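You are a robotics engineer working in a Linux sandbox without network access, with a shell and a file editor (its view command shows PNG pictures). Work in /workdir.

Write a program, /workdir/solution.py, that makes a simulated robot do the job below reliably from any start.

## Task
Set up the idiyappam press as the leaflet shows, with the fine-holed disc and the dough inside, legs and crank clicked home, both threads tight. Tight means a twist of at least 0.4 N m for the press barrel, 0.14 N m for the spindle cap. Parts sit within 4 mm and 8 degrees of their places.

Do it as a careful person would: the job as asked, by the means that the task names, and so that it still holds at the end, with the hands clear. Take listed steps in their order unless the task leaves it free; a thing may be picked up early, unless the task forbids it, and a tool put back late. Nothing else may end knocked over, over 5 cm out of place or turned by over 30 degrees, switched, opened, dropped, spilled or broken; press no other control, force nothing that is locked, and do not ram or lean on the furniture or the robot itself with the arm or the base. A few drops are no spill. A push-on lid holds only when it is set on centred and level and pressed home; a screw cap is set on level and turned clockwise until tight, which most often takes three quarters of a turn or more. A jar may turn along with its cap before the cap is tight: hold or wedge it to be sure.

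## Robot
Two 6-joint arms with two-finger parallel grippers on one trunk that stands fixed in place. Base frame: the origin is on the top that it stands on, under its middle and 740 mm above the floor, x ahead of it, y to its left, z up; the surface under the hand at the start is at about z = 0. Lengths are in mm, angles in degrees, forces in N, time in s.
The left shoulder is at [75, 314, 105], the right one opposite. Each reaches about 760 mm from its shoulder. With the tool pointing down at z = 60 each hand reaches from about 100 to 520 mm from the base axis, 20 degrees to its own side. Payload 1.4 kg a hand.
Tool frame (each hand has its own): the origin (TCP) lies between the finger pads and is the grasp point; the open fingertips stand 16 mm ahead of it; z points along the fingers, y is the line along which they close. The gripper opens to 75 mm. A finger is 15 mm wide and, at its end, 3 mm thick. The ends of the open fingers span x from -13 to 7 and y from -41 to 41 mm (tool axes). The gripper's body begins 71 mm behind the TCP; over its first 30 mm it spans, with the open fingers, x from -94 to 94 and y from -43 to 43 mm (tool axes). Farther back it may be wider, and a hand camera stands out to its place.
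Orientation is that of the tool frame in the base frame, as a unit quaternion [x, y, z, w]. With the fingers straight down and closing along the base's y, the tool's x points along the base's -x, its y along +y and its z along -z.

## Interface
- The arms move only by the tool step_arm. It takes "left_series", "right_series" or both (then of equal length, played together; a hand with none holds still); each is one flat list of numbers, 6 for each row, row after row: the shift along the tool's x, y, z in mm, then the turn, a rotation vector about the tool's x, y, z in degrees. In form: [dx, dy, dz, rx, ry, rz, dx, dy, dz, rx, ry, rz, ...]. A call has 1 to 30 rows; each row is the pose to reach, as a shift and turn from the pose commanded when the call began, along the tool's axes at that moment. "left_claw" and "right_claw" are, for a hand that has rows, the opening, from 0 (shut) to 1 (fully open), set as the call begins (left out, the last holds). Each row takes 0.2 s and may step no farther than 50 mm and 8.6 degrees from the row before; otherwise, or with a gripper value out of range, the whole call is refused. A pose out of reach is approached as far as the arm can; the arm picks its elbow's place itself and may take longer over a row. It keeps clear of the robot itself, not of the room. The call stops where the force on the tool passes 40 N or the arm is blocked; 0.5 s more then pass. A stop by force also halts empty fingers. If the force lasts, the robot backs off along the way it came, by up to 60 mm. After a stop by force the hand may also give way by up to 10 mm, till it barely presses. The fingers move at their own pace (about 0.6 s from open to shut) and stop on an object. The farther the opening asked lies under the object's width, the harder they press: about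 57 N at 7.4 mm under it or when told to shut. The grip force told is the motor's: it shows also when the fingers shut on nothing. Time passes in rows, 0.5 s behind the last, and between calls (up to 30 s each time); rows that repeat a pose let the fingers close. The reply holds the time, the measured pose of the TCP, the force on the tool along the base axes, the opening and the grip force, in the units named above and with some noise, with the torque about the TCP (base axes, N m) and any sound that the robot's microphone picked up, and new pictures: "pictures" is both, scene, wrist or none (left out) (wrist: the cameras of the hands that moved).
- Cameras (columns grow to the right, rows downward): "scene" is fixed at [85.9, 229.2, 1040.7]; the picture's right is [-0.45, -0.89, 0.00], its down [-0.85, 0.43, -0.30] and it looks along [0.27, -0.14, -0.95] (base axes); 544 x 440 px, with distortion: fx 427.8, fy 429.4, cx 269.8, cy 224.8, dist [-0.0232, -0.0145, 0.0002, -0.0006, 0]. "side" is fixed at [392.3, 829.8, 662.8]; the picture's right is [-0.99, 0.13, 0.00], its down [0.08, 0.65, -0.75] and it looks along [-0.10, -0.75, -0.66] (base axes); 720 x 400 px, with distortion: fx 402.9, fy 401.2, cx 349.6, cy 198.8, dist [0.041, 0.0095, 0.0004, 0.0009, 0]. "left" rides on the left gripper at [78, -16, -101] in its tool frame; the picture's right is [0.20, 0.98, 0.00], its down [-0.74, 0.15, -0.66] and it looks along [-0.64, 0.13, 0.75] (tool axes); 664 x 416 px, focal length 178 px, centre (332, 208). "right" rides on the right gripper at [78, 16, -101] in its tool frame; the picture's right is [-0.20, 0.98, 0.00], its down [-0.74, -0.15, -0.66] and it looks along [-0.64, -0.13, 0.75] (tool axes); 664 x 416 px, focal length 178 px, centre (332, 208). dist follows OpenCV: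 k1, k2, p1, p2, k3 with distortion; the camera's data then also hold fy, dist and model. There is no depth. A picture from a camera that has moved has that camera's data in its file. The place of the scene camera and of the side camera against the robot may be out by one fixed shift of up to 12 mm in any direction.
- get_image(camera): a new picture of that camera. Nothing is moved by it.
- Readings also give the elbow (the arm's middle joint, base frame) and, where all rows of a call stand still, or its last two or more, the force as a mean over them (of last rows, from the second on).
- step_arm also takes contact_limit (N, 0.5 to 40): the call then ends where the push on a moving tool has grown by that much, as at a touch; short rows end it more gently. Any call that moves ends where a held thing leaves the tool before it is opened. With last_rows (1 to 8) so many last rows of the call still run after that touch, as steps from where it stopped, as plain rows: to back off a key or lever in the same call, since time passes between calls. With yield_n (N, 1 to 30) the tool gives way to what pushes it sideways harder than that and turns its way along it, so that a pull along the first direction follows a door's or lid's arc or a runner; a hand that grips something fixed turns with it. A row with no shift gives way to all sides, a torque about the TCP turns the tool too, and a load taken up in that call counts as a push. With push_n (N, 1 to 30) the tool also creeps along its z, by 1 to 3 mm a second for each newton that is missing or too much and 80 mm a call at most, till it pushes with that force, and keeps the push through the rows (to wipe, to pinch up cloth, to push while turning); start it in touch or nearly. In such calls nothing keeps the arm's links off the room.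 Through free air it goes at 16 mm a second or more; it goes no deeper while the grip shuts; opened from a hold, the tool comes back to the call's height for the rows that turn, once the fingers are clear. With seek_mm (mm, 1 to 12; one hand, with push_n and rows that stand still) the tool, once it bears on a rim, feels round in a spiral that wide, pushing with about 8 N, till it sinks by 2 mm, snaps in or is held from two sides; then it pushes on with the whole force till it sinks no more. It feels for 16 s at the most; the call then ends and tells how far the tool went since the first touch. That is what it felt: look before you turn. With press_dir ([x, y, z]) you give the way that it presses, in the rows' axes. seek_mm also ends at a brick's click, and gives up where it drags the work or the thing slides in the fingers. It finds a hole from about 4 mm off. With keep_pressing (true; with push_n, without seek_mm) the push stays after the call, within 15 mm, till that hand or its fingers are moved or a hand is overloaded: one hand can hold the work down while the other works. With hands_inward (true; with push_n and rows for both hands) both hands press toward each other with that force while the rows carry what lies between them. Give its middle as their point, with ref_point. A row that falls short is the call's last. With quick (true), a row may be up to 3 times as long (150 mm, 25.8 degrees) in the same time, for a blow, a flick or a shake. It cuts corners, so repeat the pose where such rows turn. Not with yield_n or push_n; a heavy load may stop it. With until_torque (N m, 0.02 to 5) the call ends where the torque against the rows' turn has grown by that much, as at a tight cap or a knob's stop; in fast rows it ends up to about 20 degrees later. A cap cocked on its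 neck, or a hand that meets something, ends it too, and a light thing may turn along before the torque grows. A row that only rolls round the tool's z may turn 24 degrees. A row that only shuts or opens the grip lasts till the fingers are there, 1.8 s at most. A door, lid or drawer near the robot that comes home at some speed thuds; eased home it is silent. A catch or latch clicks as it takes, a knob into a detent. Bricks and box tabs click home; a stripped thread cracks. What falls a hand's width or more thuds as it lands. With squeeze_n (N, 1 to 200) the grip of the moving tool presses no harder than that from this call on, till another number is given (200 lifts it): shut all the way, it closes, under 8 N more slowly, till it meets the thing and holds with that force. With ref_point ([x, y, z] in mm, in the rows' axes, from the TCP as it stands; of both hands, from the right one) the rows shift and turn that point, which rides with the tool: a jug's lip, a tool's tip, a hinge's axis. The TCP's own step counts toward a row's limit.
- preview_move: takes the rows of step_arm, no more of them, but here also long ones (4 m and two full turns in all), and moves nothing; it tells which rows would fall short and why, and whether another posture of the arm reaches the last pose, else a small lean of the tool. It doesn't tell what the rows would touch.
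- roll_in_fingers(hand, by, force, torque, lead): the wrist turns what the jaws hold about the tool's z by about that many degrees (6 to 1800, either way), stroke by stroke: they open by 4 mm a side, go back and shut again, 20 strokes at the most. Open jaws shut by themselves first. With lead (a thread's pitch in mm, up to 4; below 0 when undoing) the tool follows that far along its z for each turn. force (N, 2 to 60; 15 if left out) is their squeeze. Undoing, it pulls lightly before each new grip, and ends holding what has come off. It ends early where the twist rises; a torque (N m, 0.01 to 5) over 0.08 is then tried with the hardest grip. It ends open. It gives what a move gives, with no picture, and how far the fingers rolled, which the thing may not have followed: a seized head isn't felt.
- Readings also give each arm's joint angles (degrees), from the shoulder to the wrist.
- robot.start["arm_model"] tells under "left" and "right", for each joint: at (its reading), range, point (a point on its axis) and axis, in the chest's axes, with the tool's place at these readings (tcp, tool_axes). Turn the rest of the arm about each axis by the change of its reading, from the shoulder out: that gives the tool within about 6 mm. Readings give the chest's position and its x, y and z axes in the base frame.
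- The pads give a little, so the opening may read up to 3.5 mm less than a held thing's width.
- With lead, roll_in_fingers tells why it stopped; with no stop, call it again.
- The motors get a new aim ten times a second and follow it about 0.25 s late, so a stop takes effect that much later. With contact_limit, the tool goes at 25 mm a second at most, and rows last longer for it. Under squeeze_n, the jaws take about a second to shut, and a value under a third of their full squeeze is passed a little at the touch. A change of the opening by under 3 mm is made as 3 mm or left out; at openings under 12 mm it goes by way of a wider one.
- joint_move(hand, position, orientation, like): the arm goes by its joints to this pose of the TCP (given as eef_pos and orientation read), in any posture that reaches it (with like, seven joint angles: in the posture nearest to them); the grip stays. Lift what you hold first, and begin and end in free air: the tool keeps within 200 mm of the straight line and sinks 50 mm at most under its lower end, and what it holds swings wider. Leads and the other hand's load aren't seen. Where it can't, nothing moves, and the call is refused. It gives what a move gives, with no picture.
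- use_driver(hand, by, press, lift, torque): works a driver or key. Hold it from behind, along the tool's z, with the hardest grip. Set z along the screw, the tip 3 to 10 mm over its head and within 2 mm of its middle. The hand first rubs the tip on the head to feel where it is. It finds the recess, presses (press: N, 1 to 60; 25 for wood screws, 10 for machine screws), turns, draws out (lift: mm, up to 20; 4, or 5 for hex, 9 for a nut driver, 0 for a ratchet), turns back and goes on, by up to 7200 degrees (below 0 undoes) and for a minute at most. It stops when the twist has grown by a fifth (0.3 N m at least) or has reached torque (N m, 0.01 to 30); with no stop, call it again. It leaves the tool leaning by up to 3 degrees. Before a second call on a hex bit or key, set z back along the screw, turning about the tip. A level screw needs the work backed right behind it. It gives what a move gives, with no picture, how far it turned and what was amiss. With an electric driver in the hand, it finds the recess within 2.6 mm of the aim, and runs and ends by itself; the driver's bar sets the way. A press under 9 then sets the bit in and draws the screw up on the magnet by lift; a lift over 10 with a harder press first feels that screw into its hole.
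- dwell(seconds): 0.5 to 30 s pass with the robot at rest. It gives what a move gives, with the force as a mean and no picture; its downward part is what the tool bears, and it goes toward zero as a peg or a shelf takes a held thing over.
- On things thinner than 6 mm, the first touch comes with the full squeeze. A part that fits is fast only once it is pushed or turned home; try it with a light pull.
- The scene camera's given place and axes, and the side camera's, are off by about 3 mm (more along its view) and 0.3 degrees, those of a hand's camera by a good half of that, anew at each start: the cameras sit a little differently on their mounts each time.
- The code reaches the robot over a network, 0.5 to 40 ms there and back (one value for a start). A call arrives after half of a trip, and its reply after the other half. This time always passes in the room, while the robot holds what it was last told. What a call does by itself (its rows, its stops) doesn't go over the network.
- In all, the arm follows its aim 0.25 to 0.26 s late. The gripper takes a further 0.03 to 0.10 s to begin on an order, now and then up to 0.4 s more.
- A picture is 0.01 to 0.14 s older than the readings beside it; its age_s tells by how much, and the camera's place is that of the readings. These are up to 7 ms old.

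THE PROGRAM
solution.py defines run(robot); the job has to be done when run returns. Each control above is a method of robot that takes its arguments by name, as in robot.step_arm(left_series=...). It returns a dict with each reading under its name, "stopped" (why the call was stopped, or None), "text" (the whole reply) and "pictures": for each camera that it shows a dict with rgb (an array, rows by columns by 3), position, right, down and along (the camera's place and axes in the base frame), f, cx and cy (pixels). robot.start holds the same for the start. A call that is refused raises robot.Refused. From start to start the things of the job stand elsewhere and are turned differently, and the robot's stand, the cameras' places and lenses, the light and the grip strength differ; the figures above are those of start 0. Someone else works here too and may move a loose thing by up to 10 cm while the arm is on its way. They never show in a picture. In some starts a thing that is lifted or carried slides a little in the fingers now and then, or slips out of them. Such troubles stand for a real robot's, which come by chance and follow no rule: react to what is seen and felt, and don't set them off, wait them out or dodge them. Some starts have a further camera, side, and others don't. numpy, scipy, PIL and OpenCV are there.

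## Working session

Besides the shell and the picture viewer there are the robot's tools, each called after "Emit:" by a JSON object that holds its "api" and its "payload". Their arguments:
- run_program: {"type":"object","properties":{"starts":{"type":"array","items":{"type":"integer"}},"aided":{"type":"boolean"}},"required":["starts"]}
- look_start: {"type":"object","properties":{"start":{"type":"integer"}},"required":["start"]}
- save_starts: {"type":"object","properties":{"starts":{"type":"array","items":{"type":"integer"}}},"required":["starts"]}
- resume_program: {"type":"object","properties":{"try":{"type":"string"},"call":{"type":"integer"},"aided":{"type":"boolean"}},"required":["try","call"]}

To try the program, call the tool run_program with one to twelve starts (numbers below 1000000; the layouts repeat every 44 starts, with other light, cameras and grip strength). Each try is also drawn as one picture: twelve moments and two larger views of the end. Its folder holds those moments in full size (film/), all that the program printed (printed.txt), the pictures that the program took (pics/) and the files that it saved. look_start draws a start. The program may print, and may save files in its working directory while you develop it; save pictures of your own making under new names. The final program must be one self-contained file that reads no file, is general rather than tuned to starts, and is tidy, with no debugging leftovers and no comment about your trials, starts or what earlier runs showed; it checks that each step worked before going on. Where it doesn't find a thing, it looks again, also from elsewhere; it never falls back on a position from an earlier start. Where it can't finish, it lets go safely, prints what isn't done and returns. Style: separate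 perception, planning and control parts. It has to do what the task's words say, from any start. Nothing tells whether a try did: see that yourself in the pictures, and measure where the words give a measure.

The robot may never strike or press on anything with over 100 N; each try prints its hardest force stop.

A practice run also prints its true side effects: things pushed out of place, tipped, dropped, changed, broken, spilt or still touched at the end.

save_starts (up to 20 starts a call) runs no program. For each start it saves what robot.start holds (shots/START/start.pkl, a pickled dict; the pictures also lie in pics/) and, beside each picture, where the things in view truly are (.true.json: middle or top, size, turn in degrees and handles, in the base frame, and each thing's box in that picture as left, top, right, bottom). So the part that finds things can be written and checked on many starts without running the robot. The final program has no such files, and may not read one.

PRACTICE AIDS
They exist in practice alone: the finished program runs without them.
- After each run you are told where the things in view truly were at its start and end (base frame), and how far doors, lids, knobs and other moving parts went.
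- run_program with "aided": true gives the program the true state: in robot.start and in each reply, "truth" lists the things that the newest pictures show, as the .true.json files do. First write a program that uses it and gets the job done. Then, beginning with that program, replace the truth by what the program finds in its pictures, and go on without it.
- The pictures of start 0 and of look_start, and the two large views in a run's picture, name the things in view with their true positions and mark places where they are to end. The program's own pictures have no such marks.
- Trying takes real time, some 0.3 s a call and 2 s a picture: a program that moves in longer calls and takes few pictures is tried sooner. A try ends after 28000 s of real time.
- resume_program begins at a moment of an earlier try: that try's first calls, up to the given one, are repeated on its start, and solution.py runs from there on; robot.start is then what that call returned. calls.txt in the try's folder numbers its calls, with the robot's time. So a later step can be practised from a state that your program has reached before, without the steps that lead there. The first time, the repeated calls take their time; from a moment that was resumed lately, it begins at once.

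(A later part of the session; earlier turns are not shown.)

```bash
cd /workdir && cat src/s60_plan.py src/s40_search.py
```

```text
# ======================================================================================
# Planning: reach, free space and routes
# ======================================================================================

def tool_at(point, heading, tilt):
    """The pose of the tool that has its tip at a point."""
    turn = tool_turn(heading, tilt)
    return pose(point - turn @ TIP, turn)


def radial(arm, point):
    return bearing(point - arm.kinematics.base)


def margin(arm, tool):
    return arm.kinematics.margin(arm.motors(tool))


def least_tilt(arm, spots, start=0.0, spare=3.0):
    """The least tilt at which the tip reaches all these points with their headings, or None."""
    for tilt in np.arange(start, 66, 2.0):
        if all(margin(arm, tool_at(point, heading, tilt)) > spare for point, heading in spots):
            return tilt
    return None


def column(centre, radius, height):
    return np.array([polar(radius, angle, z) + (*centre, 0)
                     for angle in range(0, 360, 15) for z in np.arange(0, height, 20)])


ROBOT_BODY = np.vstack([column((60, 300), 66, 180), column((60, -300), 66, 180),
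                        column((-30, 0), 60, 500)])


class Space:
    """What stands in the way of a hand: things, the robot's body, the table, the leaflet behind."""

    BACK_SLOPE = 0.6

    def __init__(self, things, back, span=(-np.inf, np.inf), floor=0.0, misses=()):
        self.points = np.vstack([ROBOT_BODY] + [thing.skin() for thing in things])
        self.back, self.span, self.floor, self.misses = back, span, floor, misses

    @classmethod
    def around(cls, bench, *left_out):
        """The leaflet stands behind the trays, and is narrower than their middles are apart."""
        span = sorted(tray.place[1] for tray in bench.trays)
        return cls(bench.obstacles(*left_out), bench.extent(0)[1, 0], span, misses=bench.misses)

    def plus(self, thing):
        space = copy.copy(self)
        space.points = np.vstack([self.points, thing.skin()])
        return space

    def missed(self, tool):
        """How often the fingers have shut on nothing in much the same pose."""
        return sum(norm(tool[:3, 3] - miss[:3, 3]) < 15 and abs(tool[:3, 1] @ miss[:3, 1]) > 0.9
                   for miss in self.misses)

    def pinched(self, tool, how):
        """Whether anything lies in the way of the fingers as they shut on a part."""
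        x, y, z = abs(apply(inverse(tool), self.points)).T
        return ((x < 8) & (y > how.width / 2 + 1.5) & (y < how.opening / 2) & (z < 16)).any()

    def clearance(self, tool, hulls, above=-np.inf):
        """Least distance of hulls on the tool from what is in the way above a height."""
        points = self.points[(norm(self.points - tool[:3, 3]) < 230) & (self.points[:, 2] > above)]
        least = 100.0
        for hull, frame in hulls:
            frame = tool @ frame
            x, y, z = apply(frame, hull.corners).T
            beside = max(self.span[0] - y.max(), y.min() - self.span[1])
            least = min(least, max((self.back + self.BACK_SLOPE * z - x).min(), beside))
            if self.floor > above:
                least = min(least, z.min() - self.floor)
            near = points[norm(points - apply(frame, hull.centre)) < hull.radius + least]
            if len(near):
                least = min(least, hull.distance(apply(inverse(frame), near)).min())
        return least


def hand_hulls(gap):
    return gripper_hulls(gap) + [(CAMERA_STALK, np.eye(4))]


LEEWAY = 32.0              # that a hand keeps from everything as it travels


def raised(arm, q, height, back):
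    """Motor angles with the tip at a height at the least, and drawn back toward the arm's foot."""
    tool = arm.rig.chain(q)[2]
    point = apply(tool, TIP)
    point[2] = max(point[2], height)
    point -= polar(back, radial(arm, point))
    tilt = least_tilt(arm, [(point, heading_of(tool))], tilt_of(tool), 1.0)
    return None if tilt is None else arm.motors(tool_at(point, heading_of(tool), tilt))


def tucked(q):
    """Motor angles with the hand drawn in and held high, on the same side of the arm's foot."""
    return np.array([q[0], -25, -20, 80, 0, q[5]])


def detours(arm, start, end):
    """Ways through the joints, as their corners: straight, by way of greater heights, or tucked in."""
    ways = [[start, end]]
    for height, back in itertools.product(range(100, 380, 40), (0, 110)):
        first, last = raised(arm, start, height, 0), raised(arm, end, height, back)
        options = [first], [last], [first, last], [first, tucked(start), tucked(end), last]
        ways += [[start, *vias, end] for vias in options if all(via is not None for via in vias)]
    return ways + [[start, tucked(start), tucked(end), end]]


def route(arm, space, hulls, start, end):
    """Corners of a short way through the joints that keeps clear, the more so the farther out."""
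    def tool(q):
        return arm.rig.chain(q)[2]

    ends = [(tool(q)[:3, 3], space.clearance(tool(q), hulls)) for q in (start, end)]
    touching = min(0.0, *(room for _, room in ends)) - 3

    def lack(corners):
        worst = 0.0
        for a, b in zip(corners, corners[1:]):
            for share in np.linspace(0, 1, 2 + int(abs(b - a).max() / 2.5))[1:]:
                here = tool(a + (b - a) * share)
                need = min(LEEWAY, *(room + 0.25 * norm(here[:3, 3] - at) for at, room in ends))
                clear = space.clearance(here, hulls)
                worst = max(worst, need - clear if clear > touching else np.inf)
                if worst >= best[0]:
                    return worst
        return worst

    best = np.inf, None
    for corners in sorted(detours(arm, start, end), key=lambda way: norm(np.diff(way, axis=0)).sum()):
        best = min(best, (lack(corners), corners), key=lambda entry: entry[0])
        if best[0] < 2.0:
            break
    if best[1] is None:
        raise Setback("the hand has no free way")
    return best[1][1:]


CLOSEST_REACH = 210.0      # from an arm's foot, at which its hand works freely


def rest_pose(arm):
    return arm.rig.chain(np.array([-78.0 * arm.sign, -10, -3, 81, 0, 0]))[2]


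def survey_poses(arm, space, board, count=10):
    """Poses from which a hand sees the board and the trays, with its joints as varied as can be."""
    options = []
    for x, y, swing, (z, lean) in itertools.product((-60, 0, 60), range(-330, 331, 55), (-50, 0, 50),
                                                    ((165, 0), (230, 0), (165, 28))):
        target = np.array([board[0] + x, board[1] + y, z])
        heading = radial(arm, target) + swing
        point = target - polar(0.45 * z + 2 * lean, heading)
        if norm((point - arm.kinematics.base)[:2]) > CLOSEST_REACH and abs(heading) < 85:
            tilt = least_tilt(arm, [(point, heading)], lean, 5.0)
            tool = tool_at(point, heading, tilt or 0.0)
            if (tilt is not None and tilt < 31 and arm.motors(tool)[2] > -52
                    and space.clearance(tool, hand_hulls(75)) > 28):
                options.append(tool)
    angles = np.array([arm.motors(tool) for tool in options]) * (1, 1, 0.7, 2, 1.5, 0.5)
    chosen = [min(range(len(options)), key=lambda i: norm(options[i][:2, 3] - board[:2] + (70, 0)))]
    while len(chosen) < count:
        chosen.append(norm(angles[:, None] - angles[chosen]).min(1).argmax())
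    return [options[i] for i in sorted(chosen, key=lambda i: arm.sign * angles[i, 0])]


HOVER = 45.0               # over a part before it is taken
ABOVE_ENTRY = 15.0         # over the press before a part goes in
STROKE = 96.0              # of the hand as it screws


@dataclass(frozen=True)
class Grasp:
    """Which arm takes a part, and how."""

    arm: object
    how: Handling
    heading: float
    tilt: float
    side: int = 1
    raised: float = 0.0        # of the tip, to keep the fingers off the table

    def tool(self, foot, turned=0.0):
        """The tool's pose when the part's foot is at a place and the part is turned by an angle."""
        how, heading = self.how, self.heading + turned
        point = foot + polar(self.side * how.offset, heading + 90, how.height)
        return (turn_about(point, polar(-self.side * how.flare, heading))
                @ tool_at(point, heading, self.tilt))

    def on(self, part, rise=0.0):
        """The tool's pose at a height over its grip on a part, however that leans."""
        height = self.how.height
        return self.tool(apply(part.pose, height * UP) + (self.raised + rise - height) * UP)


def effort(arm, space, tool, gap, rise, push=0.0):
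    """How awkward it is to come down by a height to a pose and to push there; inf if impossible."""
    low, high = arm.motors(tool), arm.motors(shifted(tool, rise * UP))
    lead = arm.lead(low, TIP, -push * UP)
    spare = min(arm.kinematics.margin(q) for q in (low, high, low + lead))
    if spare < 2.5 or min(apply(tool, hull.corners)[:, 2].min() for hull in (*PALM, CAMERA_STALK)) < 12:
        return np.inf
    fingertips = apply(tool, TIP)[2] - TIP_DEPTH
    room = min(space.clearance(shifted(tool, height * UP), hand_hulls(gap), fingertips + 1)
               for height in np.linspace(0, rise, 3))
    if room < 2:
        return np.inf
    return (2 * max(0, 12 - room) + 0.08 * abs(low[5]) + 0.4 * max(0, -40 - low[2])
            + max(0, 6 - spare) + 2 * max(0, abs(lead).max() - 15) + 25 * space.missed(tool))


def headings(arm, place):
    return radial(arm, place) + np.arange(-90, 91, 15)


def obstacles(bench, part):
    """What the hand must miss as it takes a part: all else, and the crank's own knob."""
    space = Space.around(bench, part)
    return space.plus(part) if part.kind == "crank" else space


def lift_of(bench, part):
    """How far a part has to be lifted straight up to be free."""
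    return max(HOVER, bench.on_board(part) * (HANDLING[part.kind].entry + ABOVE_ENTRY - part.place[2]))


def plan_transfer(arms, bench, part, goal):
    """The best grasp for taking a part to a goal, and the angle that it is turned by on the way."""
    how, space, lift = HANDLING[part.kind], obstacles(bench, part), lift_of(bench, part)
    foot = goal[:3, 3] * (1, 1, 0) + how.let_go * UP
    rise, period = how.entry + ABOVE_ENTRY - how.let_go, part.shape.period
    shortfall = 0.0 if bench.on_stand(part) else max(TIP_DEPTH - 1.5 - how.height, 0.0)
    best = np.inf, None, None
    for tilt, arm, side in itertools.product(range(4, 60, 3), arms, (1, -1)[:1 + bool(how.offset)]):
        if tilt >= best[0]:
            break

        @functools.cache
        def placing(heading):
            tool = Grasp(arm, how, heading, tilt, side).tool(foot)
            return effort(arm, space, tool, how.parting, rise, how.push)

        for heading in headings(arm, part.place):
            grasp = Grasp(arm, how, heading, tilt, side, shortfall)
            cost = tilt + effort(arm, space, grasp.on(part), how.opening, lift)
            if cost >= best[0] or space.pinched(grasp.on(part), how):
                continue
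            ends = []
            if period:
                turn = yaw_of(goal) - yaw_of(part.pose)
                ends += [(wrap(heading + turn + k), 0) for k in np.arange(0, 360, period)]
            if part.kind != "bracket":
                ends += [(end, 10 * bool(period)) for end in headings(arm, foot)]
            for end, penalty in ends:
                if cost + penalty + placing(end) < best[0]:
                    best = cost + penalty + placing(end), grasp, wrap(end - heading)
    if best[1] is None:
        raise Setback(f"no arm can bring the {part.kind} to its place")
    return best[1:]


def plan_regrip(arms, bench, part, push, stroke=0.0):
    """The best grasp for pushing a part of the press, or for turning it by a stroke."""
    how, space = HANDLING[part.kind], obstacles(bench, part)
    best = np.inf, None
    for tilt, arm in itertools.product(range(4, 60, 3), arms):
        if tilt >= best[0]:
            break
        for heading in headings(arm, part.place) + stroke / 2:
            grasp = Grasp(arm, how, heading, tilt)
            cost = tilt + max(effort(arm, space, grasp.tool(part.place, turned), how.opening, rise, push)
                              for turned, rise in ((0, 25), (-stroke / 2, 0), (-stroke - 12, 0)))
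            best = min(best, (cost, grasp), key=lambda entry: entry[0])
    if best[1] is None:
        raise Setback(f"no arm can get hold of the {part.kind}")
    return best[1]


def fallen_grasps(arms, space, part, leans, heights):
    """Grasps of a fallen part with the fingers leaning toward its foot, the easiest first."""
    with_part, options = space.plus(part), []
    lowest_tip = part.skin()[:, 2].min() + TIP_DEPTH + 2.5
    for arm, lean, height, way in itertools.product(arms, leans, heights, (1, -1)):
        how = replace(HANDLING[part.kind], height=height, **FALLS[part.kind].grip)
        heading = bearing(-way * part.pose[:3, 2])
        side = np.sign(part.pose[:3, 0] @ polar(1, heading + 90))
        shortfall = max(lowest_tip - apply(part.pose, height * UP)[2], 0)
        grasp = Grasp(arm, how, heading, way * lean, side, shortfall)
        if not space.pinched(grasp.on(part), how):
            cost = effort(arm, with_part, grasp.on(part), how.opening, HOVER)
            options.append((cost + 0.5 * abs(lean - leans[0]), grasp))
    return [grasp for cost, grasp in sorted(options, key=lambda entry: entry[0]) if cost < np.inf]


def set_downs(arms, bench, space, part, lean):
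    """Poses with a lean in which a part may be left; a leg stands only in its hole."""
    if part.kind == "leg" and lean == 0:
        return [bench.goal("leg") @ turn for turn in yaws(360, 20)]
    roll = Rotation.from_matrix(part.pose[:3, :3]).as_euler("ZYZ", degrees=True)[2]
    spots = [spot for spot in bench.bare_spots()
             if all(norm((spot - arm.kinematics.base)[:2]) > CLOSEST_REACH for arm in arms)]
    poses = [shifted(resting(part.kind, yaw, lean, roll), spot)
             for yaw in range(0, 360, 20) for spot in spots]
    return [end for end in poses if space.clearance(end, Thing(part.kind, np.eye(4)).hulls(), 0.5) > 22]


def plan_righting(arms, bench, part):
    """A grasp for a fallen part, and a pose to bring it to: standing, or else lying handier."""
    fall, space = FALLS[part.kind], Space.around(bench, part)
    steep = range(42, 26, -3), fall.heights[:1]
    anyhow = sorted(range(-42, 43, 6), key=abs), fall.heights
    for grips, lean in ((steep, fall.rights_itself), (anyhow, fall.lean)):
        ends = [Thing(part.kind, end) for end in set_downs(arms, bench, space, part, lean)]
        for grasp in fallen_grasps(arms, space, part, *grips)[:8]:
            hold, how = inverse(part.pose) @ grasp.on(part), grasp.how
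            costs = [effort(grasp.arm, space.plus(end), end.pose @ hold, how.parting, HOVER,
                            how.push * bench.on_board(end)) for end in ends]
            for cost, end in sorted(zip(costs, ends), key=lambda entry: entry[0]):
                if cost < np.inf and (grips is steep or len(fallen_grasps(arms, space, end, *steep)) > 3):
                    return grasp, end
    raise Setback(f"no arm can stand the {part.kind} up")
# ======================================================================================
# Perception: searching the table for things
# ======================================================================================

WORK_AREA = np.array([(140.0, -620.0), (560.0, 640.0)])


def grid(area, step):
    (x0, y0), (x1, y1) = area
    return np.mgrid[x0:x1:step, y0:y1:step, 0:1].reshape(3, -1).T


def around(place, radius):
    return np.array([place[:2] - radius, place[:2] + radius])


def likeness(views, shape, slack, stance, places):
    """A quick measure of how well a shape shows when shifted to each of some places near together."""
    turn, places = stance[:3, :3], places + stance[:3, 3]
    frame = pose(places.mean(0), turn)
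    sums, counts = np.zeros((2, 2, len(places)))
    for view in views:
        if not view.inside(view.project(frame[:3, 3]), -60):
            continue
        points, tangents, source = view.outline(shape, frame)
        if not len(points):
            continue
        keep = thinned(source, 48 // len(set(source)))
        points, tangents = points[keep] @ turn.T, tangents[keep] @ turn.T
        normals = view.normals(points + frame[:3, 3], tangents)[1]
        directions = np.rint(bearing(normals.T) / 180 * View.DIRECTIONS).astype(int) % View.DIRECTIONS
        probes = [(0, view.edge_maps(slack), directions, points)]
        probes += [(1, view.map(solid.colour)[None], 0, solid.surface(8) @ turn.T)
                   for solid in shape.solids if solid.colour]
        for cue, maps, channels, offsets in probes:
            values, seen = view.look_up(maps, channels, places[:, None] + offsets)
            sums[cue] += values.mean(1)
            counts[cue] += seen.mean(1)
    edges, colours = sums / (counts + 0.3)
    return edges * (0.3 + 0.7 * colours)


def rim_contrast(views, stance, places):
    """A quick measure of how well a tray's rim parts dark from light at each of some places."""
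    tray = SHAPES["tray"].solids[0]
    core, normal = tray.outline(20.0)
    rims = [apply(stance, core + normal * (tray.radius + out) + 6 * UP) for out in (-7, 7)]
    total = 0.0
    for view in views:
        (inner, _), (outer, seen) = (view.look_up(view.map("dark")[None], 0, places[:, None] + rim)
                                     for rim in rims)
        total += (inner * (1 - outer) * seen).mean(1)
    return total


def scan(measure, stances, places, count):
    """The poses that are best by a measure, no two of them at the same spot."""
    if not len(places):
        return []
    cells = np.unique((places[:, :2] - places[0, :2]) // 110 @ (1, 100), return_inverse=True)[1]
    scores = np.zeros((len(stances), len(places)))
    for (i, stance), cell in itertools.product(enumerate(stances), range(cells.max() + 1)):
        scores[i, cells == cell] = measure(stance, places[cells == cell])
    poses = []
    for _ in range(count):
        i, j = np.unravel_index(scores.argmax(), scores.shape)
        poses.append(shifted(stances[i], places[j]))
        scores[:, norm(places - places[j]) < 15] = 0
    return poses


def yaws(period, step):
    return [upright((0, 0, 0), yaw) for yaw in np.arange(0, period or 1, step)]


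def vacant(places, things):
    """The places on which none of the things stands."""
    hulls = [item for thing in things for item in thing.hulls()]
    for (hull, frame), rise in itertools.product(hulls, (6, 12)):
        places = places[hull.distance(apply(inverse(frame), places + rise * UP)) > 3]
    return places


def changed(before, after, places):
    """The places near which two views of a fixed camera differ."""
    old, new = (np.log(cv2.GaussianBlur(view.image, (0, 0), 0.8) + 10) for view in (before, after))
    share = cv2.blur((abs(new - old).max(-1) > 0.2).astype(np.float32), (9, 9))
    return places[sample(share, after.project(places + 6 * UP)) > 0.15]


def standing(views, kind, places, others, count):
    """Things of a kind that may stand upright at some places, with how well each matches."""
    shape, found = SHAPES[kind], []
    core, axis = shape.core()
    measure = functools.partial(likeness, views, core, 1)
    for spot in scan(measure, yaws(0, 1), vacant(places, others) - axis, count):
        poses = [turn_about(apply(spot, axis), rotvec(turn)) @ spot for turn in yaws(shape.period, 6)]
        thing = Thing(kind, max(poses, key=lambda p: likeness(views, shape, 1, p, np.zeros((1, 3)))[0]))
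        fit(views, [thing], [on_table(thing, 4, 6)], (3, 2), others=others)
        found.append((match(views, thing, others), thing))
    return found


def lying(views, kind, places, others, count):
    """Things of a kind that may have fallen over at some places, with how well each matches."""
    fall, found = FALLS[kind], []
    stances = [resting(kind, yaw, fall.lean + prop, roll)
               for yaw, prop, roll in itertools.product(range(0, 360, 12), fall.props, fall.rolls)]
    measure = functools.partial(likeness, views, Thing(kind, stances[0]).shape, 2)
    for spot in scan(measure, stances, vacant(places, others), count):
        thing = Thing(kind, spot)
        fit(views, [thing], [on_table(thing, 6, 8)], (5, 3, 2), others=others)
        found.append((match(views, thing, others), thing))
    return found


def dropped(views, kind, places, others, count):
    """Things of a kind that may have landed at some places in any way, also aslant on an edge."""
    found = lying(views, kind, places, others, count + 2) if kind in FALLS else []
    if kind != "leg":
        found += standing(views, kind, places, others, count)
    for quality, level in found[:]:
        thing = Thing(kind, level.pose)
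        freedom = Freedom([thing], (5, 5, 5, 10, 10, 6), pose(thing.skin().mean(0)))
        fit(views, [thing], [freedom], (8, 5, 3, 2), others=others)
        aslant = match(views, thing, others)
        if aslant > quality + 0.1 and norm(rotvec(thing.pose @ inverse(level.pose))) > 3:
            found.append((aslant, thing))
    faint = 0.14 * (kind == "leg")         # a lying leg mirrors what it lies on
    return [(quality + faint, thing) for quality, thing in found]


def best_first(found):
    return sorted(found, key=lambda entry: -entry[0])


def find_trays(views):
    """The two trays, left one first."""
    places, trays = grid(WORK_AREA + [(90, 110), (-90, -110)], 10.0), []
    for _ in range(2):
        found = []
        for spot in scan(functools.partial(rim_contrast, views), yaws(180, 4), places, 2):
            tray = Thing("tray", spot)
            fit(views, [tray], [on_table(tray, 10, 5)], (5, 3, 2))
            found.append((match(views, tray), tray))
        trays.append(best_first(found)[0][1])
        places = places[norm(places - trays[-1].place) > 260]
    return sorted(trays, key=lambda tray: -tray.place[1])


def coarseness(views, disc, others):
    """How dark the darkest hole in a disc's face is beside the brass: fine holes hardly show."""
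    spots = np.mgrid[-26:26, -26:26, 4:5].reshape(3, -1).T
    face, points = norm(spots[:, :2]) < 17, apply(disc.pose, spots)
    brush, depths = cv2.getStructuringElement(cv2.MORPH_ELLIPSE, (17, 17)), []
    for view in sorted(views, key=lambda view: norm(view.eye - disc.place) ** 2 / view.eye[2]):
        if len(depths) < 3 and view.visible(points[face], set(others) - {disc}).all():
            light = sample(view.image, view.project(points))[:, :2].mean(1)
            light = cv2.GaussianBlur(light.reshape(52, 52), (0, 0), 1.0)
            brass = cv2.morphologyEx(light, cv2.MORPH_CLOSE, brush)
            depths.append(1 - (light / (brass + 1)).ravel()[face].min())
    return np.mean(depths) if depths else 1.0
```

```bash
cd /workdir && cat src/s80_job.py
```

```text
# ======================================================================================
# The job
# ======================================================================================

ATTEMPTS = 8               # at one step
MOST_TURN = 1700.0         # of a thread before it counts as not taking
HOPS = [np.zeros(3)] * 2 + [polar(1.5, angle) for angle in (0, 180, 90, 270)]    # aims round a goal


class Job:
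    """Builds the press step by step, and checks each step."""

    def __init__(self, robot):
        self.body = Body(robot)
        self.arms, self.bench = self.body.arms, None
        self.out = None                    # the arm that is away from its rest
        self.tight = set()                 # the kinds of parts that have been screwed tight
        self.setbacks = collections.Counter()

    # ---- getting about ----

    def space(self, arm):
        """What is in an arm's way; as long as the table is unknown, the hands stay high and near."""
        return Space.around(self.bench, arm.held) if self.bench else Space([], back=480, floor=125)

    def travel(self, arm, tool, gap=None):
        """Takes a hand through free air to a pose; the other one makes way first."""
        if self.out not in (None, arm):
            self.park()
        self.out = arm
        if arm.adrift:
            arm.anchor()
        arm.trim = np.zeros(6)
        hulls = hand_hulls(max(arm.gap, gap or 0))
        if arm.held:
            hulls += Thing(arm.held.kind, arm.grip).hulls()
        corners = route(arm, self.space(arm), hulls, arm.aim, arm.aim_for(tool))
        arm.follow(corners, 28 if arm.held else 45, rest=2, gap=gap)

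    def park(self):
        if self.out:
            self.travel(self.out, rest_pose(self.out))
            self.out = None

    # ---- looking over the table ----

    def look_round(self, arm, board, count):
        views = []
        for tool in survey_poses(arm, self.space(arm), board.place, count):
            self.travel(arm, tool, Arm.OPENING)
            views.append(arm.view())
        self.park()
        return views

    def survey(self):
        """Finds the things, and by them the errors of the cameras and the arms."""
        for arm in self.arms:
            if arm.adrift:
                arm.aim = arm.motors(shifted(arm.tool, 15 * UP))
            self.travel(arm, rest_pose(arm))
            self.out = None
        scene = self.body.scene()
        bench, views = Bench(scene), []
        for arm in self.arms:
            taken = self.look_round(arm, bench.board, 10 + self.setbacks.total())
            bench.calibrate(arm.rig, taken, scene)
            views += taken
        rigs = [scene.rig] + [arm.rig for arm in self.arms]
        bench.find_trays_again([scene, *views])
        bench.adjust([scene, *views], (4, 3, 2), rigs)
        bench.find_kit(views)
        bench.adjust([scene, *views], (3, 2, 1.5), rigs)
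        bench.choose_disc(views)
        bench.note_stands()
        self.bench = bench

    def look_again(self, count):
        views = [view for arm in self.arms for view in self.look_round(arm, self.bench.board, count)]
        self.bench.take_stock(views, self.body.scene())

    # ---- taking a part ----

    def take(self, grasp, part):
        """Comes down on a part, looking twice on the way, grips it and lifts it free."""
        arm, how = grasp.arm, grasp.how
        lift = lift_of(self.bench, part)
        self.travel(arm, grasp.on(part, lift), how.opening)
        view = arm.view()
        self.bench.sight_part(view, part)
        self.bench.sight_neighbours(view, part)
        for height in (*np.arange(lift, 30, -15)[1:], 22, 10):
            arm.approach(grasp.on(part, height))
        self.bench.sight_part(arm.view(), part)
        arm.approach(grasp.on(part, 5))
        if settled := arm.settle(grasp.on(part)):
            arm.set_fingers(0, how.squeeze)
        if not (settled and arm.grips(how.width)):
            self.bench.misses.append(grasp.on(part))
            raise Setback(f"the fingers miss the {part.kind}")
        arm.hold(part, how)
        arm.rise(lift)
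        arm.check_grip(part.kind, how.width)

    @staticmethod
    def sight_grip(arm, view, doubt=False):
        """Refits the part in the fingers; tells whether it shows there."""
        masks, view.own_hulls = view.own_hulls, gripper_hulls(arm.gap + 2)
        quality, grip = sight_held(view, arm.held.kind, arm.taken, doubt)
        view.own_hulls = masks
        if shows := quality > GLIMPSED + 0.03:
            arm.grip = grip
        arm.held.pose = view.tool @ arm.grip
        return shows

    def put_down(self, arm, end):
        """Brings the held part over a pose, lowers it till it touches, and lets go."""
        def tool(height):
            return shifted(end, height * UP) @ inverse(arm.grip)

        part, lift = arm.held, lift_of(self.bench, Thing(arm.held.kind, end))
        self.travel(arm, tool(lift))
        view = arm.view()
        self.sight_grip(arm, view)
        self.bench.sight(view, self.bench.trays, np.zeros(6), [part])
        for height in (*np.arange(lift - 5, 6, -5), 3, 0, -2):
            arm.approach(tool(height), arm.grip[:3, 3])
            if arm.foot_height() > end[2, 3] + height + 3.5:
                break
        part.pose = end
        arm.let_go(arm.how.parting)
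        arm.rise(lift)

    # ---- setting it in ----

    def aim_in(self, arm, yaw, height):
        """The tool's pose that has the held part upright over its goal, its foot at a height."""
        goal = self.bench.goal(arm.held.kind)
        if arm.held.kind == "bracket":
            yaw += wrap(yaw_of(goal) - yaw, 120)
        return upright((*goal[:2, 3], height), yaw) @ inverse(arm.grip)

    def sight_both(self, arm, doubt):
        """Refits the held part and the press in one picture."""
        arm.check_grip(arm.held.kind, arm.how.width)
        view = arm.view()
        if not self.sight_grip(arm, view, doubt):
            raise Setback(f"the {arm.held.kind} does not show in the fingers")
        self.bench.sight_press(view, [arm.held])

    def set_in(self, arm, yaw):
        """Brings the held part into its place, lets go, and checks that it is there."""
        part, how = arm.held, HANDLING[arm.held.kind]
        top, tool = how.entry + ABOVE_ENTRY, functools.partial(self.aim_in, arm, yaw)
        for attempt, hop in enumerate(HOPS):
            self.travel(arm, tool(top))
            self.body.heard = ""
            self.sight_both(arm, attempt % 2)
            for height in (10, 5):
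                arm.approach(shifted(tool(how.entry + height), hop), arm.grip[:3, 3])
            self.sight_both(arm, attempt % 2)
            if self.lower(arm, lambda height: shifted(tool(height), hop)):
                if part.kind not in CLICKING or self.click(arm, tool(how.home), how.push):
                    break
            arm.rise(top - arm.foot_height())
        else:
            raise Setback(f"the {part.kind} does not go in")
        part.pose = arm.tool @ arm.grip
        self.bench.seat(part)
        arm.let_go(how.parting)
        arm.rise(max(top - how.let_go, 25))
        self.bench.confirm(arm.view(), part)

    @staticmethod
    def lower(arm, tool):
        """Lowers the held part into the press, pushing where it catches; tells whether it went in."""
        how = HANDLING[arm.held.kind]
        start = how.entry + 5
        for height in np.linspace(start, how.let_go, 1 + int(np.ceil((start - how.let_go) / 6)))[1:]:
            if arm.foot_height() > height + 1.5 or height == how.let_go:
                arm.approach(tool(height), arm.grip[:3, 3])
            level = arm.foot_height()
            for force in range(3, min(how.push, 12) + 1, 3):
                if arm.foot_height() > max(height + 3, level - 2.5):
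                    arm.press([tool(level - 2)], force, rest=2)
            if arm.foot_height() > max(height + 5.5, level - 2.5):
                return level < how.inside
        if how.let_go == how.home or arm.held.kind in THREADS:
            arm.press([tool(how.let_go)], min(how.push, 6), rest=2)
        return arm.foot_height() < how.inside

    def click(self, arm, tool, usual):
        """Pushes harder and harder; tells whether the held part was heard to snap home."""
        with contextlib.suppress(Stopped):
            for force in (10, *np.arange(usual - 6, usual + 7, 3)):
                if "snap" not in self.body.heard and arm.force[2] < 33:
                    arm.press([tool], force, rest=2)
        return "snap" in self.body.heard

    def look_inside(self, kind):
        """Looks whether a part that is nowhere else has fallen into its place in the press."""
        how, part = HANDLING[kind], Thing(kind, self.bench.goal(kind))
        above = Thing(kind, shifted(part.pose, (how.entry + ABOVE_ENTRY - how.home) * UP))
        grasp = plan_regrip(self.arms, self.bench, above, 0.0)
        self.travel(grasp.arm, grasp.tool(above.place), Arm.OPENING)
        view = grasp.arm.view()
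        self.bench.sight_press(view)
        return self.bench.find_inside(view, kind)

    def fit_part(self, kind):
        """Fetches the next part of a kind from wherever it is, and sets it in."""
        parts = [thing for thing in self.bench.loose if thing.kind == kind]
        if self.bench.missing(kind) and (kind == "leg" or not parts) and self.look_inside(kind):
            return
        if not parts:
            raise Setback(f"the {kind} is not to be found")
        part = min(parts, key=lambda thing: (not self.bench.on_board(thing), thing.place[0]))
        if part.fallen:
            self.right(part)
            return
        grasp, turn = plan_transfer(self.arms, self.bench, part, self.bench.goal(kind))
        self.take(grasp, part)
        self.set_in(grasp.arm, yaw_of(part.pose) + turn)

    def right(self, part):
        """Takes up a fallen part; unless it can go straight in, it is put down to be taken anew."""
        grasp, end = plan_righting(self.arms, self.bench, part)
        self.take(grasp, part)
        if self.bench.on_board(end):
            self.set_in(grasp.arm, yaw_of(end.pose))
        else:
            self.put_down(grasp.arm, end.pose)
            raise Setback(f"the {part.kind} had fallen over")

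    # ---- screwing ----

    def screw(self, kind):
        """Turns a part clockwise, stroke by stroke, till the twist tells that it is tight."""
        part, how, thread = self.bench.fitted(kind)[0], HANDLING[kind], THREADS[kind]
        grasp = plan_regrip(self.arms, self.bench, part, thread.push, STROKE)
        arm, gauge, turned = grasp.arm, TwistGauge(thread.twist), 0.0
        self.travel(arm, grasp.tool(part.place + 25 * UP), how.opening)
        self.bench.sight_press(arm.view())
        arm.approach(grasp.tool(part.place + 12 * UP))
        while turned < MOST_TURN:
            for height in (4, 1, 0):
                arm.approach(grasp.tool(part.place + height * UP))
            arm.set_fingers(0)
            arm.check_grip(kind, how.width)
            start = heading_of(arm.tool)
            angle = self.stroke(grasp, part, gauge, turned)
            centre = apply(arm.tool, TIP)
            arm.let_go(how.opening)
            made = wrap(start - heading_of(arm.tool))
            turned += made
            height = max(how.let_go - PITCH * turned / 360, how.home)
            part.pose = upright((*part.place[:2], height), yaw_of(part.pose) - made)
            if gauge.tight:
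                break
            arm.go([grasp.tool(part.place + 6 * UP, -back) for back in np.linspace(angle, 0, 7)])
        else:
            raise Setback(f"the {kind} does not get tight")
        self.tight.add(kind)
        arm.rise(25)
        self.bench.sight_screwed(arm.view(), part, centre)

    @staticmethod
    def stroke(grasp, part, gauge, turned):
        """Turns the gripped part by one stroke, more slowly toward the thread's end; gives the angle."""
        arm, angle = grasp.arm, 0.0
        while angle < STROKE + 10 * gauge.binding and not gauge.tight:
            step = 2.0 if gauge.binding else 8.0 if turned + angle > 850 else 24.0
            push = THREADS[part.kind].push if gauge.binding else 4.5
            foot = np.r_[part.place[:2], apply(arm.tool, TIP)[2] - grasp.how.height]
            tools = [grasp.tool(foot, -ahead) for ahead in np.arange(angle + step, angle, -8)[::-1]]
            arm.press(tools, push, 24.0, rest=2)
            gauge.read(arm.torque[2])
            angle += step
        return angle

    # ---- the order of things ----

    def remaining(self):
        """The steps that are still to do, each as its name and its action."""
        if self.bench is None:
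            yield "look over the table", self.survey
        for kind in HOSTS:
            names = ["leg 1", "leg 2", "leg 3"] if kind == "leg" else [f"the {kind}"]
            for name in names[len(self.bench.fitted(kind)) if self.bench else 0:]:
                yield f"set in {name}", functools.partial(self.fit_part, kind)
            if kind in THREADS and kind not in self.tight:
                yield f"screw the {kind} tight", functools.partial(self.screw, kind)

    def withdraw(self):
        """Puts back what the working hand still holds, and takes the hand out of the way."""
        arm = self.out
        if arm and arm.held and arm.held in self.bench.loose and arm.gap > 0.4:
            arm.held.pose = arm.tool @ arm.grip
            arm.rise(lift_of(self.bench, arm.held))
            self.put_down(arm, arm.source)
        elif arm:
            arm.held = None
            if arm.shut:
                arm.let_go(arm.gap + 15)
            arm.rise(HOVER)
        self.park()

    def work(self):
        """Goes through the steps; after a setback it takes stock of the table before it goes on."""
        upset = False
        while step := next(self.remaining(), None):
            name, action = step
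            try:
                if upset:
                    self.withdraw()
                    if self.bench:
                        self.look_again(5 + self.setbacks[name] % 4)
                else:
                    action()
                upset = False
            except (Setback, np.linalg.LinAlgError) as setback:
                print(f"Setback ({name}): {setback}")
                upset = True
                self.setbacks[name] += 1
                if self.setbacks[name] == ATTEMPTS:
                    return
        self.park()


def run(robot):
    job = Job(robot)
    try:
        job.work()
    except Exception as error:
        print(f"Broken off: {error!r}")
    for _ in range(3):
        with contextlib.suppress(Setback):
            job.withdraw()
    undone = [name for name, _ in job.remaining()]
    print("Not done: " + ", ".join(undone) if undone else "The press is set up.")
```

```bash
cd /workdir && cat src/s70_control.py; cat dev/wrap.py dev/dropleg.py
```

```text
# ======================================================================================
# Control
# ======================================================================================

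class Stopped(Setback):
    """A move was refused, or ended before its last row."""


class Arm:
    """One arm: the aim given to its motors, their readings, and the true pose of its tool."""

    OPENING = 75.0
    STIFFNESS = np.radians([80.0, 80.0, 80.0, 10.0, 10.0, 10.0])    # N m for each degree of lag
    FRICTION = np.array([0.24, 0.31, 0.43, 0.34, 0.3, 0.25])        # degrees of lag lost to friction
    LOADED = np.array([0.0, 0.05, 0.0, 0.0, 0.0, 0.0])              # and more for each N m borne
    ELBOW_STEP = 4.0                                                # degrees in a row, at the most
    STRETCHED = -40.0                                               # elbow angle that settles slowly

    def __init__(self, body, name):
        self.body, self.name = body, name
        self.sign = 1 if name == "right" else -1
        self.kinematics = Kinematics((60, -300 * self.sign, 105))
        start = body.robot.start
        self.read(start)
        self.aim = self.joints.copy()
        self.rig = Rig(inverse(self.kinematics.tool(self.joints)) @ camera_pose(start["pictures"][name]),
                       self.kinematics)
        self.held, self.grip = None, None      # the part in the fingers, and its pose in the tool's frame
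        self.taken = None                      # that pose as it was at first
        self.how, self.source = None, None     # its handling, and the pose that it was taken from
        self.adrift = True                     # whether the robot's aim may differ from the one kept here
        self.shut, self.squeeze = False, 200.0
        self.trim = np.zeros(6)                # joint errors that the last picture showed
        self.learnt = np.zeros((2, 6))         # further lag met in each way of each joint

    @property
    def load(self):
        return HANDLING[self.held.kind].mass if self.held else 0.0

    def read(self, reply):
        """Takes in a reply; the joint angles are sharpened by the reading of the tool's pose."""
        def value(key):
            return np.array(reply[f"{self.name}_{key}"], float)

        angles = value("joint angles")[[0, 1, 3, 4, 5, 6]] - (0, 0, 90, 0, 90, 0)
        angles *= (self.sign, 1, 1, 1, self.sign, self.sign)
        tool = self.kinematics.tool(angles)
        miss = np.r_[value("eef_pos") - tool[:3, 3],
                     rotvec(Rotation.from_quat(value("orientation")).as_matrix() @ tool[:3, :3].T)]
        weight = np.repeat([0.4, 0.8], 3)
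        rows = self.kinematics.jacobian(angles, tool[:3, 3]) * weight[:, None]
        self.joints = angles + np.linalg.solve(rows.T @ rows + np.eye(6), rows.T @ (miss * weight))
        self.gap = float(value("finger_gap"))
        self.force, self.torque = value("contact_force"), value("torque")

    def drag(self):
        """The way in which each motor pulls its link, from -1 to 1."""
        return np.tanh((self.aim - self.joints - self.lead(self.joints)) / 0.1)

    def links(self):
        """Joint angles as the links stand, before the rig's constant errors."""
        return self.joints + self.rig.bend(self.joints, self.drag(), self.load)

    @property
    def tool(self):
        return self.rig.chain(self.links() + self.trim)[2]

    def foot_height(self):
        """How high the foot of the held part is."""
        return (self.tool @ self.grip)[2, 3]

    def motors(self, tool):
        """Motor angles that bring the tool to a true pose."""
        q = self.kinematics.joints(inverse(self.rig.foot()) @ tool) - self.rig.errors[:6] - self.trim
        return q - self.rig.bend(q, 0.0, self.load)

    def rows(self, aims):
        back = inverse(self.kinematics.tool(self.aim))
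        steps = [back @ self.kinematics.tool(q) for q in aims]
        return [float(x) for step in steps for x in (*step[:3, 3], *rotvec(step))]

    def play(self, aims, gap=None, **options):
        """Sends the motors through a list of aims."""
        if gap is not None:
            self.shut = gap == 0
            options[f"{self.name}_claw"] = float(np.clip(gap / self.OPENING, 0, 1))
        aims = np.clip(aims, self.kinematics.LOW + 0.5, self.kinematics.HIGH - 0.5)
        for first in range(0, len(aims), 30):
            part = aims[first:first + 30]
            options[f"{self.name}_series"] = self.rows(part)
            reply = self.body.call("step_arm", **options)
            self.aim = part[-1]
            if "left the tool" in (reply["stopped"] or ""):
                self.held = None
            if reply["stopped"] or "out of reach" in reply["text"]:
                self.aim, self.adrift = self.joints.copy(), True
                raise Stopped(reply["stopped"] or "a pose was out of reach")

    def set_fingers(self, gap, squeeze=200.0):
        options = {"squeeze_n": squeeze} if squeeze != self.squeeze else {}
        self.squeeze = squeeze
        self.play([self.aim] * (9 if squeeze < 60 else 5), gap, **options)

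    def anchor(self):
        """In free air, makes the robot's aim and the one kept here the same."""
        tool = self.kinematics.tool(self.aim)
        self.body.call("joint_move", hand=self.name, position=tool[:3, 3].tolist(),
                       orientation=Rotation.from_matrix(tool[:3, :3]).as_quat().tolist())
        self.adrift = False

    def between(self, start, end, speed):
        """Aims from one to another, straight in the joints, no farther apart than speed (mm)."""
        tools = [self.kinematics.tool(start + (end - start) * share) for share in np.linspace(0, 1, 9)]
        steps = [inverse(a) @ b for a, b in zip(tools, tools[1:])]
        count = 8 * max(max(norm(step[:3, 3]) / speed, norm(rotvec(step)) / min(speed / 4, 7.5))
                        for step in steps)
        count = int(np.ceil(max(count, abs(end - start)[2] / self.ELBOW_STEP, 1)))
        return [start + (end - start) * (i + 1) / count for i in range(count)]

    def follow(self, corners, speed=35.0, rest=1, **options):
        """Moves through a list of motor angles."""
        aims = [self.aim]
        for corner in corners:
            aims += self.between(aims[-1], corner, speed)
        self.play(aims[1:] + aims[-1:] * rest, **options)

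    def lead(self, q, point=(0, 0, 0), force=(0, 0, 0), torque=(0, 0, 0)):
        """By how much the aim must lead the motors to bear the load and to exert a wrench."""
        points, axes, tool = self.rig.chain(q)
        weight = self.kinematics.gravity(q, self.load) - self.kinematics.gravity(q)
        push = np.cross(axes, apply(tool, point) - points) @ force / 1000
        return (push + axes @ torque - weight) / self.STIFFNESS

    def aim_for(self, tool, *wrench):
        q = self.motors(tool)
        return q + self.lead(q, *wrench)

    def go(self, tools, speed=35.0, **options):
        """Moves through a list of true poses."""
        self.follow([self.aim_for(tool) for tool in tools], speed, **options)

    def approach(self, tool, point=TIP, speed=10.0, **options):
        """A short move to a true pose that allows for friction; a point of the tool is exact.

        The wrist joints jerk when they start, so small errors of theirs are left to the arm.
        """
        change = self.motors(tool) - self.motors(self.tool)
        spot = apply(self.kinematics.tool(self.joints), point)
        jacobian = self.kinematics.jacobian(self.joints, spot)[:3]
        left = change[3:] * (abs(change[3:]) < 0.6)
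        change += np.r_[np.linalg.solve(jacobian[:, :3], jacobian[:, 3:] @ left), -left]
        moving = np.r_[norm(jacobian.T[:3]) * abs(change[:3]) > 0.3, change[3:] != 0]
        way = np.sign(change)
        goal = self.joints + change + self.rig.PLAY * (way - self.drag())
        side = (way > 0).astype(int), np.arange(6)
        friction = self.FRICTION + self.LOADED * abs(self.kinematics.gravity(goal, self.load))
        aim = goal + self.lead(goal) + way * friction + self.learnt[side]
        self.follow([np.where(moving, aim, self.aim)], speed, **options)
        if abs(goal - self.joints)[moving].max(initial=0) < 1.0:
            self.learnt[side] = (self.learnt[side] + 0.3 * moving * (goal - self.joints)).clip(-0.5, 0.5)

    def settle(self, tool):
        """Approaches a pose till the tip is there or a little lower; tells whether it came near."""
        for _ in range(6):
            self.approach(tool)
            miss = apply(self.tool, TIP) - apply(tool, TIP)
            if norm(miss[:2]) < 2 and -3.5 < miss[2] < 1.5:
                break
        return norm(miss[:2]) < 5 and miss[2] < 3.5

    def press(self, tools, force, speed=12.0, **options):
        """Moves through true poses with a lead that presses down at the tip."""
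        self.follow([self.aim_for(tool, TIP, -force * UP) for tool in tools], speed, **options)

    def rise(self, height):
        """Lifts the hand straight up, leaning it further where it would not reach otherwise."""
        tools, tool = [], self.tool
        for lift in np.linspace(0, height, 2 + int(height / 15))[1:]:
            point = apply(tool, TIP) + lift * UP
            tilt = least_tilt(self, [(point, heading_of(tool))], tilt_of(tool), 1.0)
            if tilt is not None:
                lean = polar(tilt_of(tool) - tilt, heading_of(tool) + 90)
                tools.append(turn_about(point, lean) @ shifted(tool, lift * UP))
        self.go(tools, 15.0)

    def grips(self, width):
        return abs(self.gap - width) <= min(5.0, 0.8 * width)

    def check_grip(self, kind, width):
        if not self.grips(width):
            raise Setback(f"the fingers do not hold the {kind}")

    def hold(self, part, how):
        """Notes how a part sits between the fingers that have shut on it, and lined it up."""
        if not part.shape.period and not part.fallen:
            part.pose = part.pose @ upright((0, 0, 0), heading_of(self.tool) - yaw_of(part.pose))
        grip = inverse(self.tool) @ part.pose
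        if not how.offset:
            centre, axis = apply(grip, how.height * UP), grip[:3, 2]
            grip = turn_about(centre, np.degrees(np.cross(axis, axis * (1, 0, 1)))) @ grip
            grip[1, 3] -= centre[1]
        self.held, self.how, self.grip, self.taken, self.source = part, how, grip, grip, part.pose

    def let_go(self, gap):
        """Opens the fingers; if they come up against something, they are drawn up out of it first."""
        self.press([self.tool], 0.0)
        self.held = None
        self.set_fingers(gap, self.squeeze)
        if self.gap < min(gap, self.OPENING) - 5:
            self.set_fingers(max(self.gap - 3, 0), self.squeeze)
            self.rise(8)
            self.set_fingers(gap, self.squeeze)

    def view(self):
        """A new picture of the hand's camera; fitting it goes on to correct the arm's trim."""
        if self.joints[2] < self.STRETCHED:
            self.play([self.aim] * 4)
        view = View(self.body.picture(self.name), self.rig, self.links(), gripper_hulls(self.gap, grown=2))
        view.jitter = self.trim = self.trim.copy()
        view.update()
        return view


class TwistGauge:
    """Tells from an arm's torque readings (N m) how hard a thread resists."""

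    def __init__(self, limit):
        self.limit, self.twist, self.passes = limit, 0.0, 0
        self.free = [0.12]                     # readings while the thread ran freely: the joints' friction

    def read(self, torque):
        self.twist = torque - np.median(self.free)
        self.passes += 3 if self.twist > 1.2 * self.limit else self.twist > self.limit
        if not self.binding:
            self.free.append(torque)

    @property
    def binding(self):
        return self.twist > 0.13

    @property
    def tight(self):
        """Whether the twist has passed its limit three times, or once by far."""
        return self.passes >= 3


class Body:
    """The robot: both arms, the scene camera and the microphone."""

    def __init__(self, robot):
        self.robot, self.heard = robot, ""
        self.arms = [Arm(self, name) for name in ("left", "right")]
        self.scene_rig = Rig(camera_pose(robot.start["pictures"]["scene"]))

    def call(self, control, **arguments):
        try:
            reply = getattr(self.robot, control)(**arguments)
        except self.robot.Refused as refusal:
            raise Stopped(f"the robot refused a move: {refusal}") from None
        for arm in self.arms:
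            arm.read(reply)
        self.heard += str(reply.get("heard") or "")
        return reply

    def picture(self, camera):
        return self.robot.get_image(camera=camera)["pictures"][camera]

    def scene(self):
        return View(self.picture("scene"), self.scene_rig)
# ---------------- development wrapper (never part of the final file) ----------------
import os, pickle, time, traceback, sys, json
np.set_printoptions(precision=1, suppress=True, linewidth=220)
NAMES={'round press board':'board','noodle dish':'dish','three-cornered bracket':'bracket','rice dough roll':'dough','brass piston':'piston','press leg':'leg','press barrel':'barrel','spindle cap':'cap','press crank':'crank','dark tray':'tray','fine-holed disc':'disc','slotted disc':'disc','star-holed disc':'disc'}
class D: n=0;truth=[];job=None;depth=0;clock=0;views=0;rec=None
def say(*a):
    with open('out.txt','a') as f: print(f'{D.n:4d}','  '*D.depth,*[round(float(x),2) if isinstance(x,(float,np.floating)) else x for x in a],file=f)
def true_place(t):
    k=NAMES[t['name']];P=upright([*t['centre'][:2],t['foot_top_z'][0]],t['yaw'])
    return (P@pose([{'barrel':-21.5,'crank':-27}.get(k,0),-15.5*(k=='bracket'),0]))[:3,3]
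def vs(th):
    c=[t for t in D.truth if NAMES.get(t['name'])==th.kind]
    if not c: return f'{th.kind}@{th.place}'
    t=min(c,key=lambda t:norm(true_place(t)-th.place))
    return f"{th.kind}@{th.place} err{th.place-true_place(t)} yaw{wrap(yaw_of(th.pose)-t['yaw'],th.shape.period or 1e-3):.1f} tilt {lean_of(th.pose):.1f}/{t.get('tilt')}"
class Proxy:
    def __init__(s,robot): s._r=robot;s.start=robot.start;s.Refused=robot.Refused
    def __getattr__(s,name):
        def f(**kw):
            D.n+=1
            try: r=getattr(s._r,name)(**kw)
            except s.Refused as e: say('REFUSED',name,e);raise
            if r.get('truth') and name=='get_image': D.truth=r['truth']
            D.clock=r.get('clock',D.clock)
            ex=[l for l in r['text'].split('\n') if not l.startswith(('left_','right_','chest','clock')) and 'joints allow' not in l]
            if name!='get_image' and ex: say('>',ex)
            pickle.dump((D.n,name,kw,{k:v for k,v in r.items() if k not in('pictures','text')}),D.rec);D.rec.flush()
            return r
        return f
def hook(cls,name,before=None,after=None,nest=False):
    g=getattr(cls,name) if cls else globals()[name]
    def f(*a,**k):
        if before: before(*a,**k)
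        D.depth+=nest
        try: r=g(*a,**k)
        finally: D.depth-=nest
        if after: after(r,*a,**k)
        return r
    setattr(cls,name,f) if cls else globals().__setitem__(name,f)
def snap(f,extra=None):
    j=D.job;r=j.body.robot;j.body.robot=None
    pickle.dump((D.n,j,extra),open(f,'wb'));j.body.robot=r
def saved_view(v,arm):
    j=D.job;os.makedirs('views',exist_ok=True)
    things=[(t.kind,t.pose) for t in j.bench.things] if j.bench else []
    pickle.dump(dict(n=D.n,arm=arm.name,links=arm.links(),trim=arm.trim,gap=arm.gap,mount=arm.rig.mount,errors=arm.rig.errors,tints=arm.rig.table_tints,things=things,press=[t in j.bench.press for t in j.bench.things] if j.bench else [],held=(j.bench.things.index(arm.held),arm.taken) if arm.held else None,truth=D.truth,f=v.focal,c=v.centre,dist=v.dist),open(f'views/{D.n}.pkl','wb'))
hook(Arm,'view',after=saved_view)
hook(Arm,'approach',after=lambda r,a,T,p=TIP,*x,**k:say('approach z',apply(T,p)[2],'miss',apply(a.tool,p)-apply(T,p),rotvec(a.tool[:3,:3]@T[:3,:3].T),'F',a.force,'gap',a.gap))
hook(Arm,'press',after=lambda r,a,T,F,*x,**k:say('press',F,'hd',heading_of(T[-1]),'lag',wrap(heading_of(a.tool)-heading_of(T[-1])),'miss',apply(a.tool,TIP)-apply(T[-1],TIP),'z',(a.tool@a.grip)[2,3] if a.held else apply(a.tool,TIP)[2],'F',a.force,'M',a.torque[2],'gap',a.gap))
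hook(Arm,'set_fingers',after=lambda r,a,g,*x,**k:say('fingers',g,'->',a.gap))
hook(Job,'travel',after=lambda r,j,a,T,*x,**k:say('travel',a.name,apply(T,TIP),round(heading_of(T)),round(tilt_of(T)),'gap',a.gap))
hook(Bench,'sight',after=lambda r,b,v,S,*x:say('sight_press' if S[0].kind=='board' else 'sight_part',r,vs(S[0]),*(('|',vs(S[-1])) if len(S)>1 else ()),'trim',v.jitter*10))
hook(Bench,'sight_fitted',after=lambda r,b,v,p,*x:say('sight_fitted',r,vs(p),'off',p.place-b.seat_of(p)[:3,3]))
hook(None,'sight_held',after=lambda r,v,k,g,d:say('sight_held',r[0],(v.tool@r[1]-v.tool@g)[:3,3],rotvec(v.tool@r[1]@inverse(v.tool@g))))
def slide(r,j,a,*x):
    t=[t for t in D.truth if NAMES.get(t['name'])==a.held.kind];b=[t for t in D.truth if t['name']=='round press board']
    if not t or not b: return
    t=min(t,key=lambda t:norm(true_place(t)-a.held.place));off=j.bench.board.place-true_place(b[0]);P=a.tool@a.taken
    mid=np.array((0,0,47*(a.held.kind=='leg')));e=rot([0,0,heading_of(a.tool)]).T@(true_place(t)+off+mid-apply(P,mid))
    G=a.tool@a.grip;say('TRUE-taken',e,'tilt',t['tilt'],lean_of(P),'TRUE-grip',rot([0,0,heading_of(a.tool)]).T@(true_place(t)+off+mid-apply(G,mid)),lean_of(G))
    if norm(e)>(7 if a.held.kind=='dish' else 4.5): print('SLID?',D.n,a.held.kind,e,t['tilt'])
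hook(Job,'sight_both',after=slide)
hook(Job,'survey',after=lambda r,j:[say('found',vs(t)) for t in j.bench.things]+[say(a.name,a.rig.errors) for a in j.arms]+[say('cpu',time.process_time())])
def begin(j,kind):
    n=len(j.bench.press)-1+len(j.tight);say('=== STEP',n,kind,'clock',D.clock,'cpu',time.process_time())
    if not os.path.exists(f'step{n}.pkl'): snap(f'step{n}.pkl')
hook(Job,'fit_part',before=begin);hook(Job,'screw',before=begin)
hook(Job,'put_down',before=lambda j,a,e:say('PUT DOWN',e[:3,3],lean_of(e)))
def stock(j,c):
    D.before={id(t):t for t in j.bench.things};say('LOOK AGAIN',c)
def stocked(r,j,c):
    say('stock cpu',time.process_time(),'missing',{k:j.bench.missing(k) for k in KIT if j.bench.missing(k)})
    for t in j.bench.things:
        if id(t) not in D.before or t.kind=='board': say('NEW',vs(t))
    for t in D.truth:
        if t.get('tilt',0)>5 and t['name'] in NAMES: say('TIPPED',t['name'],t['centre'],t['tilt'],t['foot_top_z']);print('TIPPED',D.n,t['name'],t['centre'],t['tilt'])
hook(Job,'look_again',before=stock,after=stocked)
hook(Bench,'take_stock',before=lambda b,V,S:pickle.dump((b,V,D.truth,S),open(f'stock{D.n}.pkl','wb')))
_init=Setback.__init__
def _setback(s,*a): Exception.__init__(s,*a);say('!!! SETBACK',*a)
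Setback.__init__=_setback
_work=Job.work
def work(j):
    try: _work(j);say('END clock',D.clock,'cpu',time.process_time())
    except Exception: say(traceback.format_exc());snap('fail.pkl');raise
Job.work=work
_run,_Job=run,Job
def run(robot):
    D.rec=open('rec.pkl','wb');p=Proxy(robot)
    sys.modules['__main__'].__dict__.update({k:v for k,v in globals().items() if isinstance(v,type)})
    import types;m=types.ModuleType(Job.__module__);m.__dict__.update(globals());sys.modules[Job.__module__]=m
    init=Job.__init__
    def new(j,r):
        D.job=j
        if os.path.exists('/workdir/dev/resume.json') and 'scene' not in robot.start.get('pictures',{}):
            d,first=json.load(open('/workdir/dev/resume.json'))
            D.n,old,_=pickle.load(open(f'/workdir/runs/{d}/step{first}.pkl','rb'));j.__dict__.update(old.__dict__);j.body.robot=r
        else: init(j,r)
    Job.__init__=new
    try: _run(p)
    finally: Job.__init__=init
def routed(c,arm,space,hulls,a,b):
    w=[a,*c];m=min(space.clearance(arm.rig.chain(p+(q-p)*s)[2],hulls) for p,q in zip(w,w[1:]) for s in np.linspace(0,1,9))
    if m<4 and D.job.bench: say('TIGHT ROUTE',m,len(c))
hook(None,'route',after=routed)
# ---------------- practice only: lets legs fall just over their stand, and stops after the legs ----------------
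_set_in=Job.set_in
def set_in(j,arm,heading):
    if not hasattr(D,'drops'):
        D.rng=np.random.default_rng(int(abs(j.bench.board.place[1])*1000)%100000);D.drops=set()
    n=len(j.bench.fitted('leg'))
    if arm.held.kind=='leg' and n not in D.drops and lean_of(arm.source)<20:
        D.drops.add(n)
        arm.go([shifted(arm.tool,polar(D.rng.uniform(2,7),D.rng.uniform(0,360)))])
        at=(arm.tool@arm.grip)[:3,3];say('DROP leg',at);print('DROP',D.n,at)
        arm.held=None
        arm.play([arm.aim]*4,min(arm.gap+8,75))
        raise Stopped('dropped on purpose')
    return _set_in(j,arm,heading)
Job.set_in=set_in
for k in list(HOSTS)[1:]: pass
_remaining=Job.remaining
Job.remaining=lambda j:(s for s in _remaining(j) if 'leg' in s[0] or 'look' in s[0])
```

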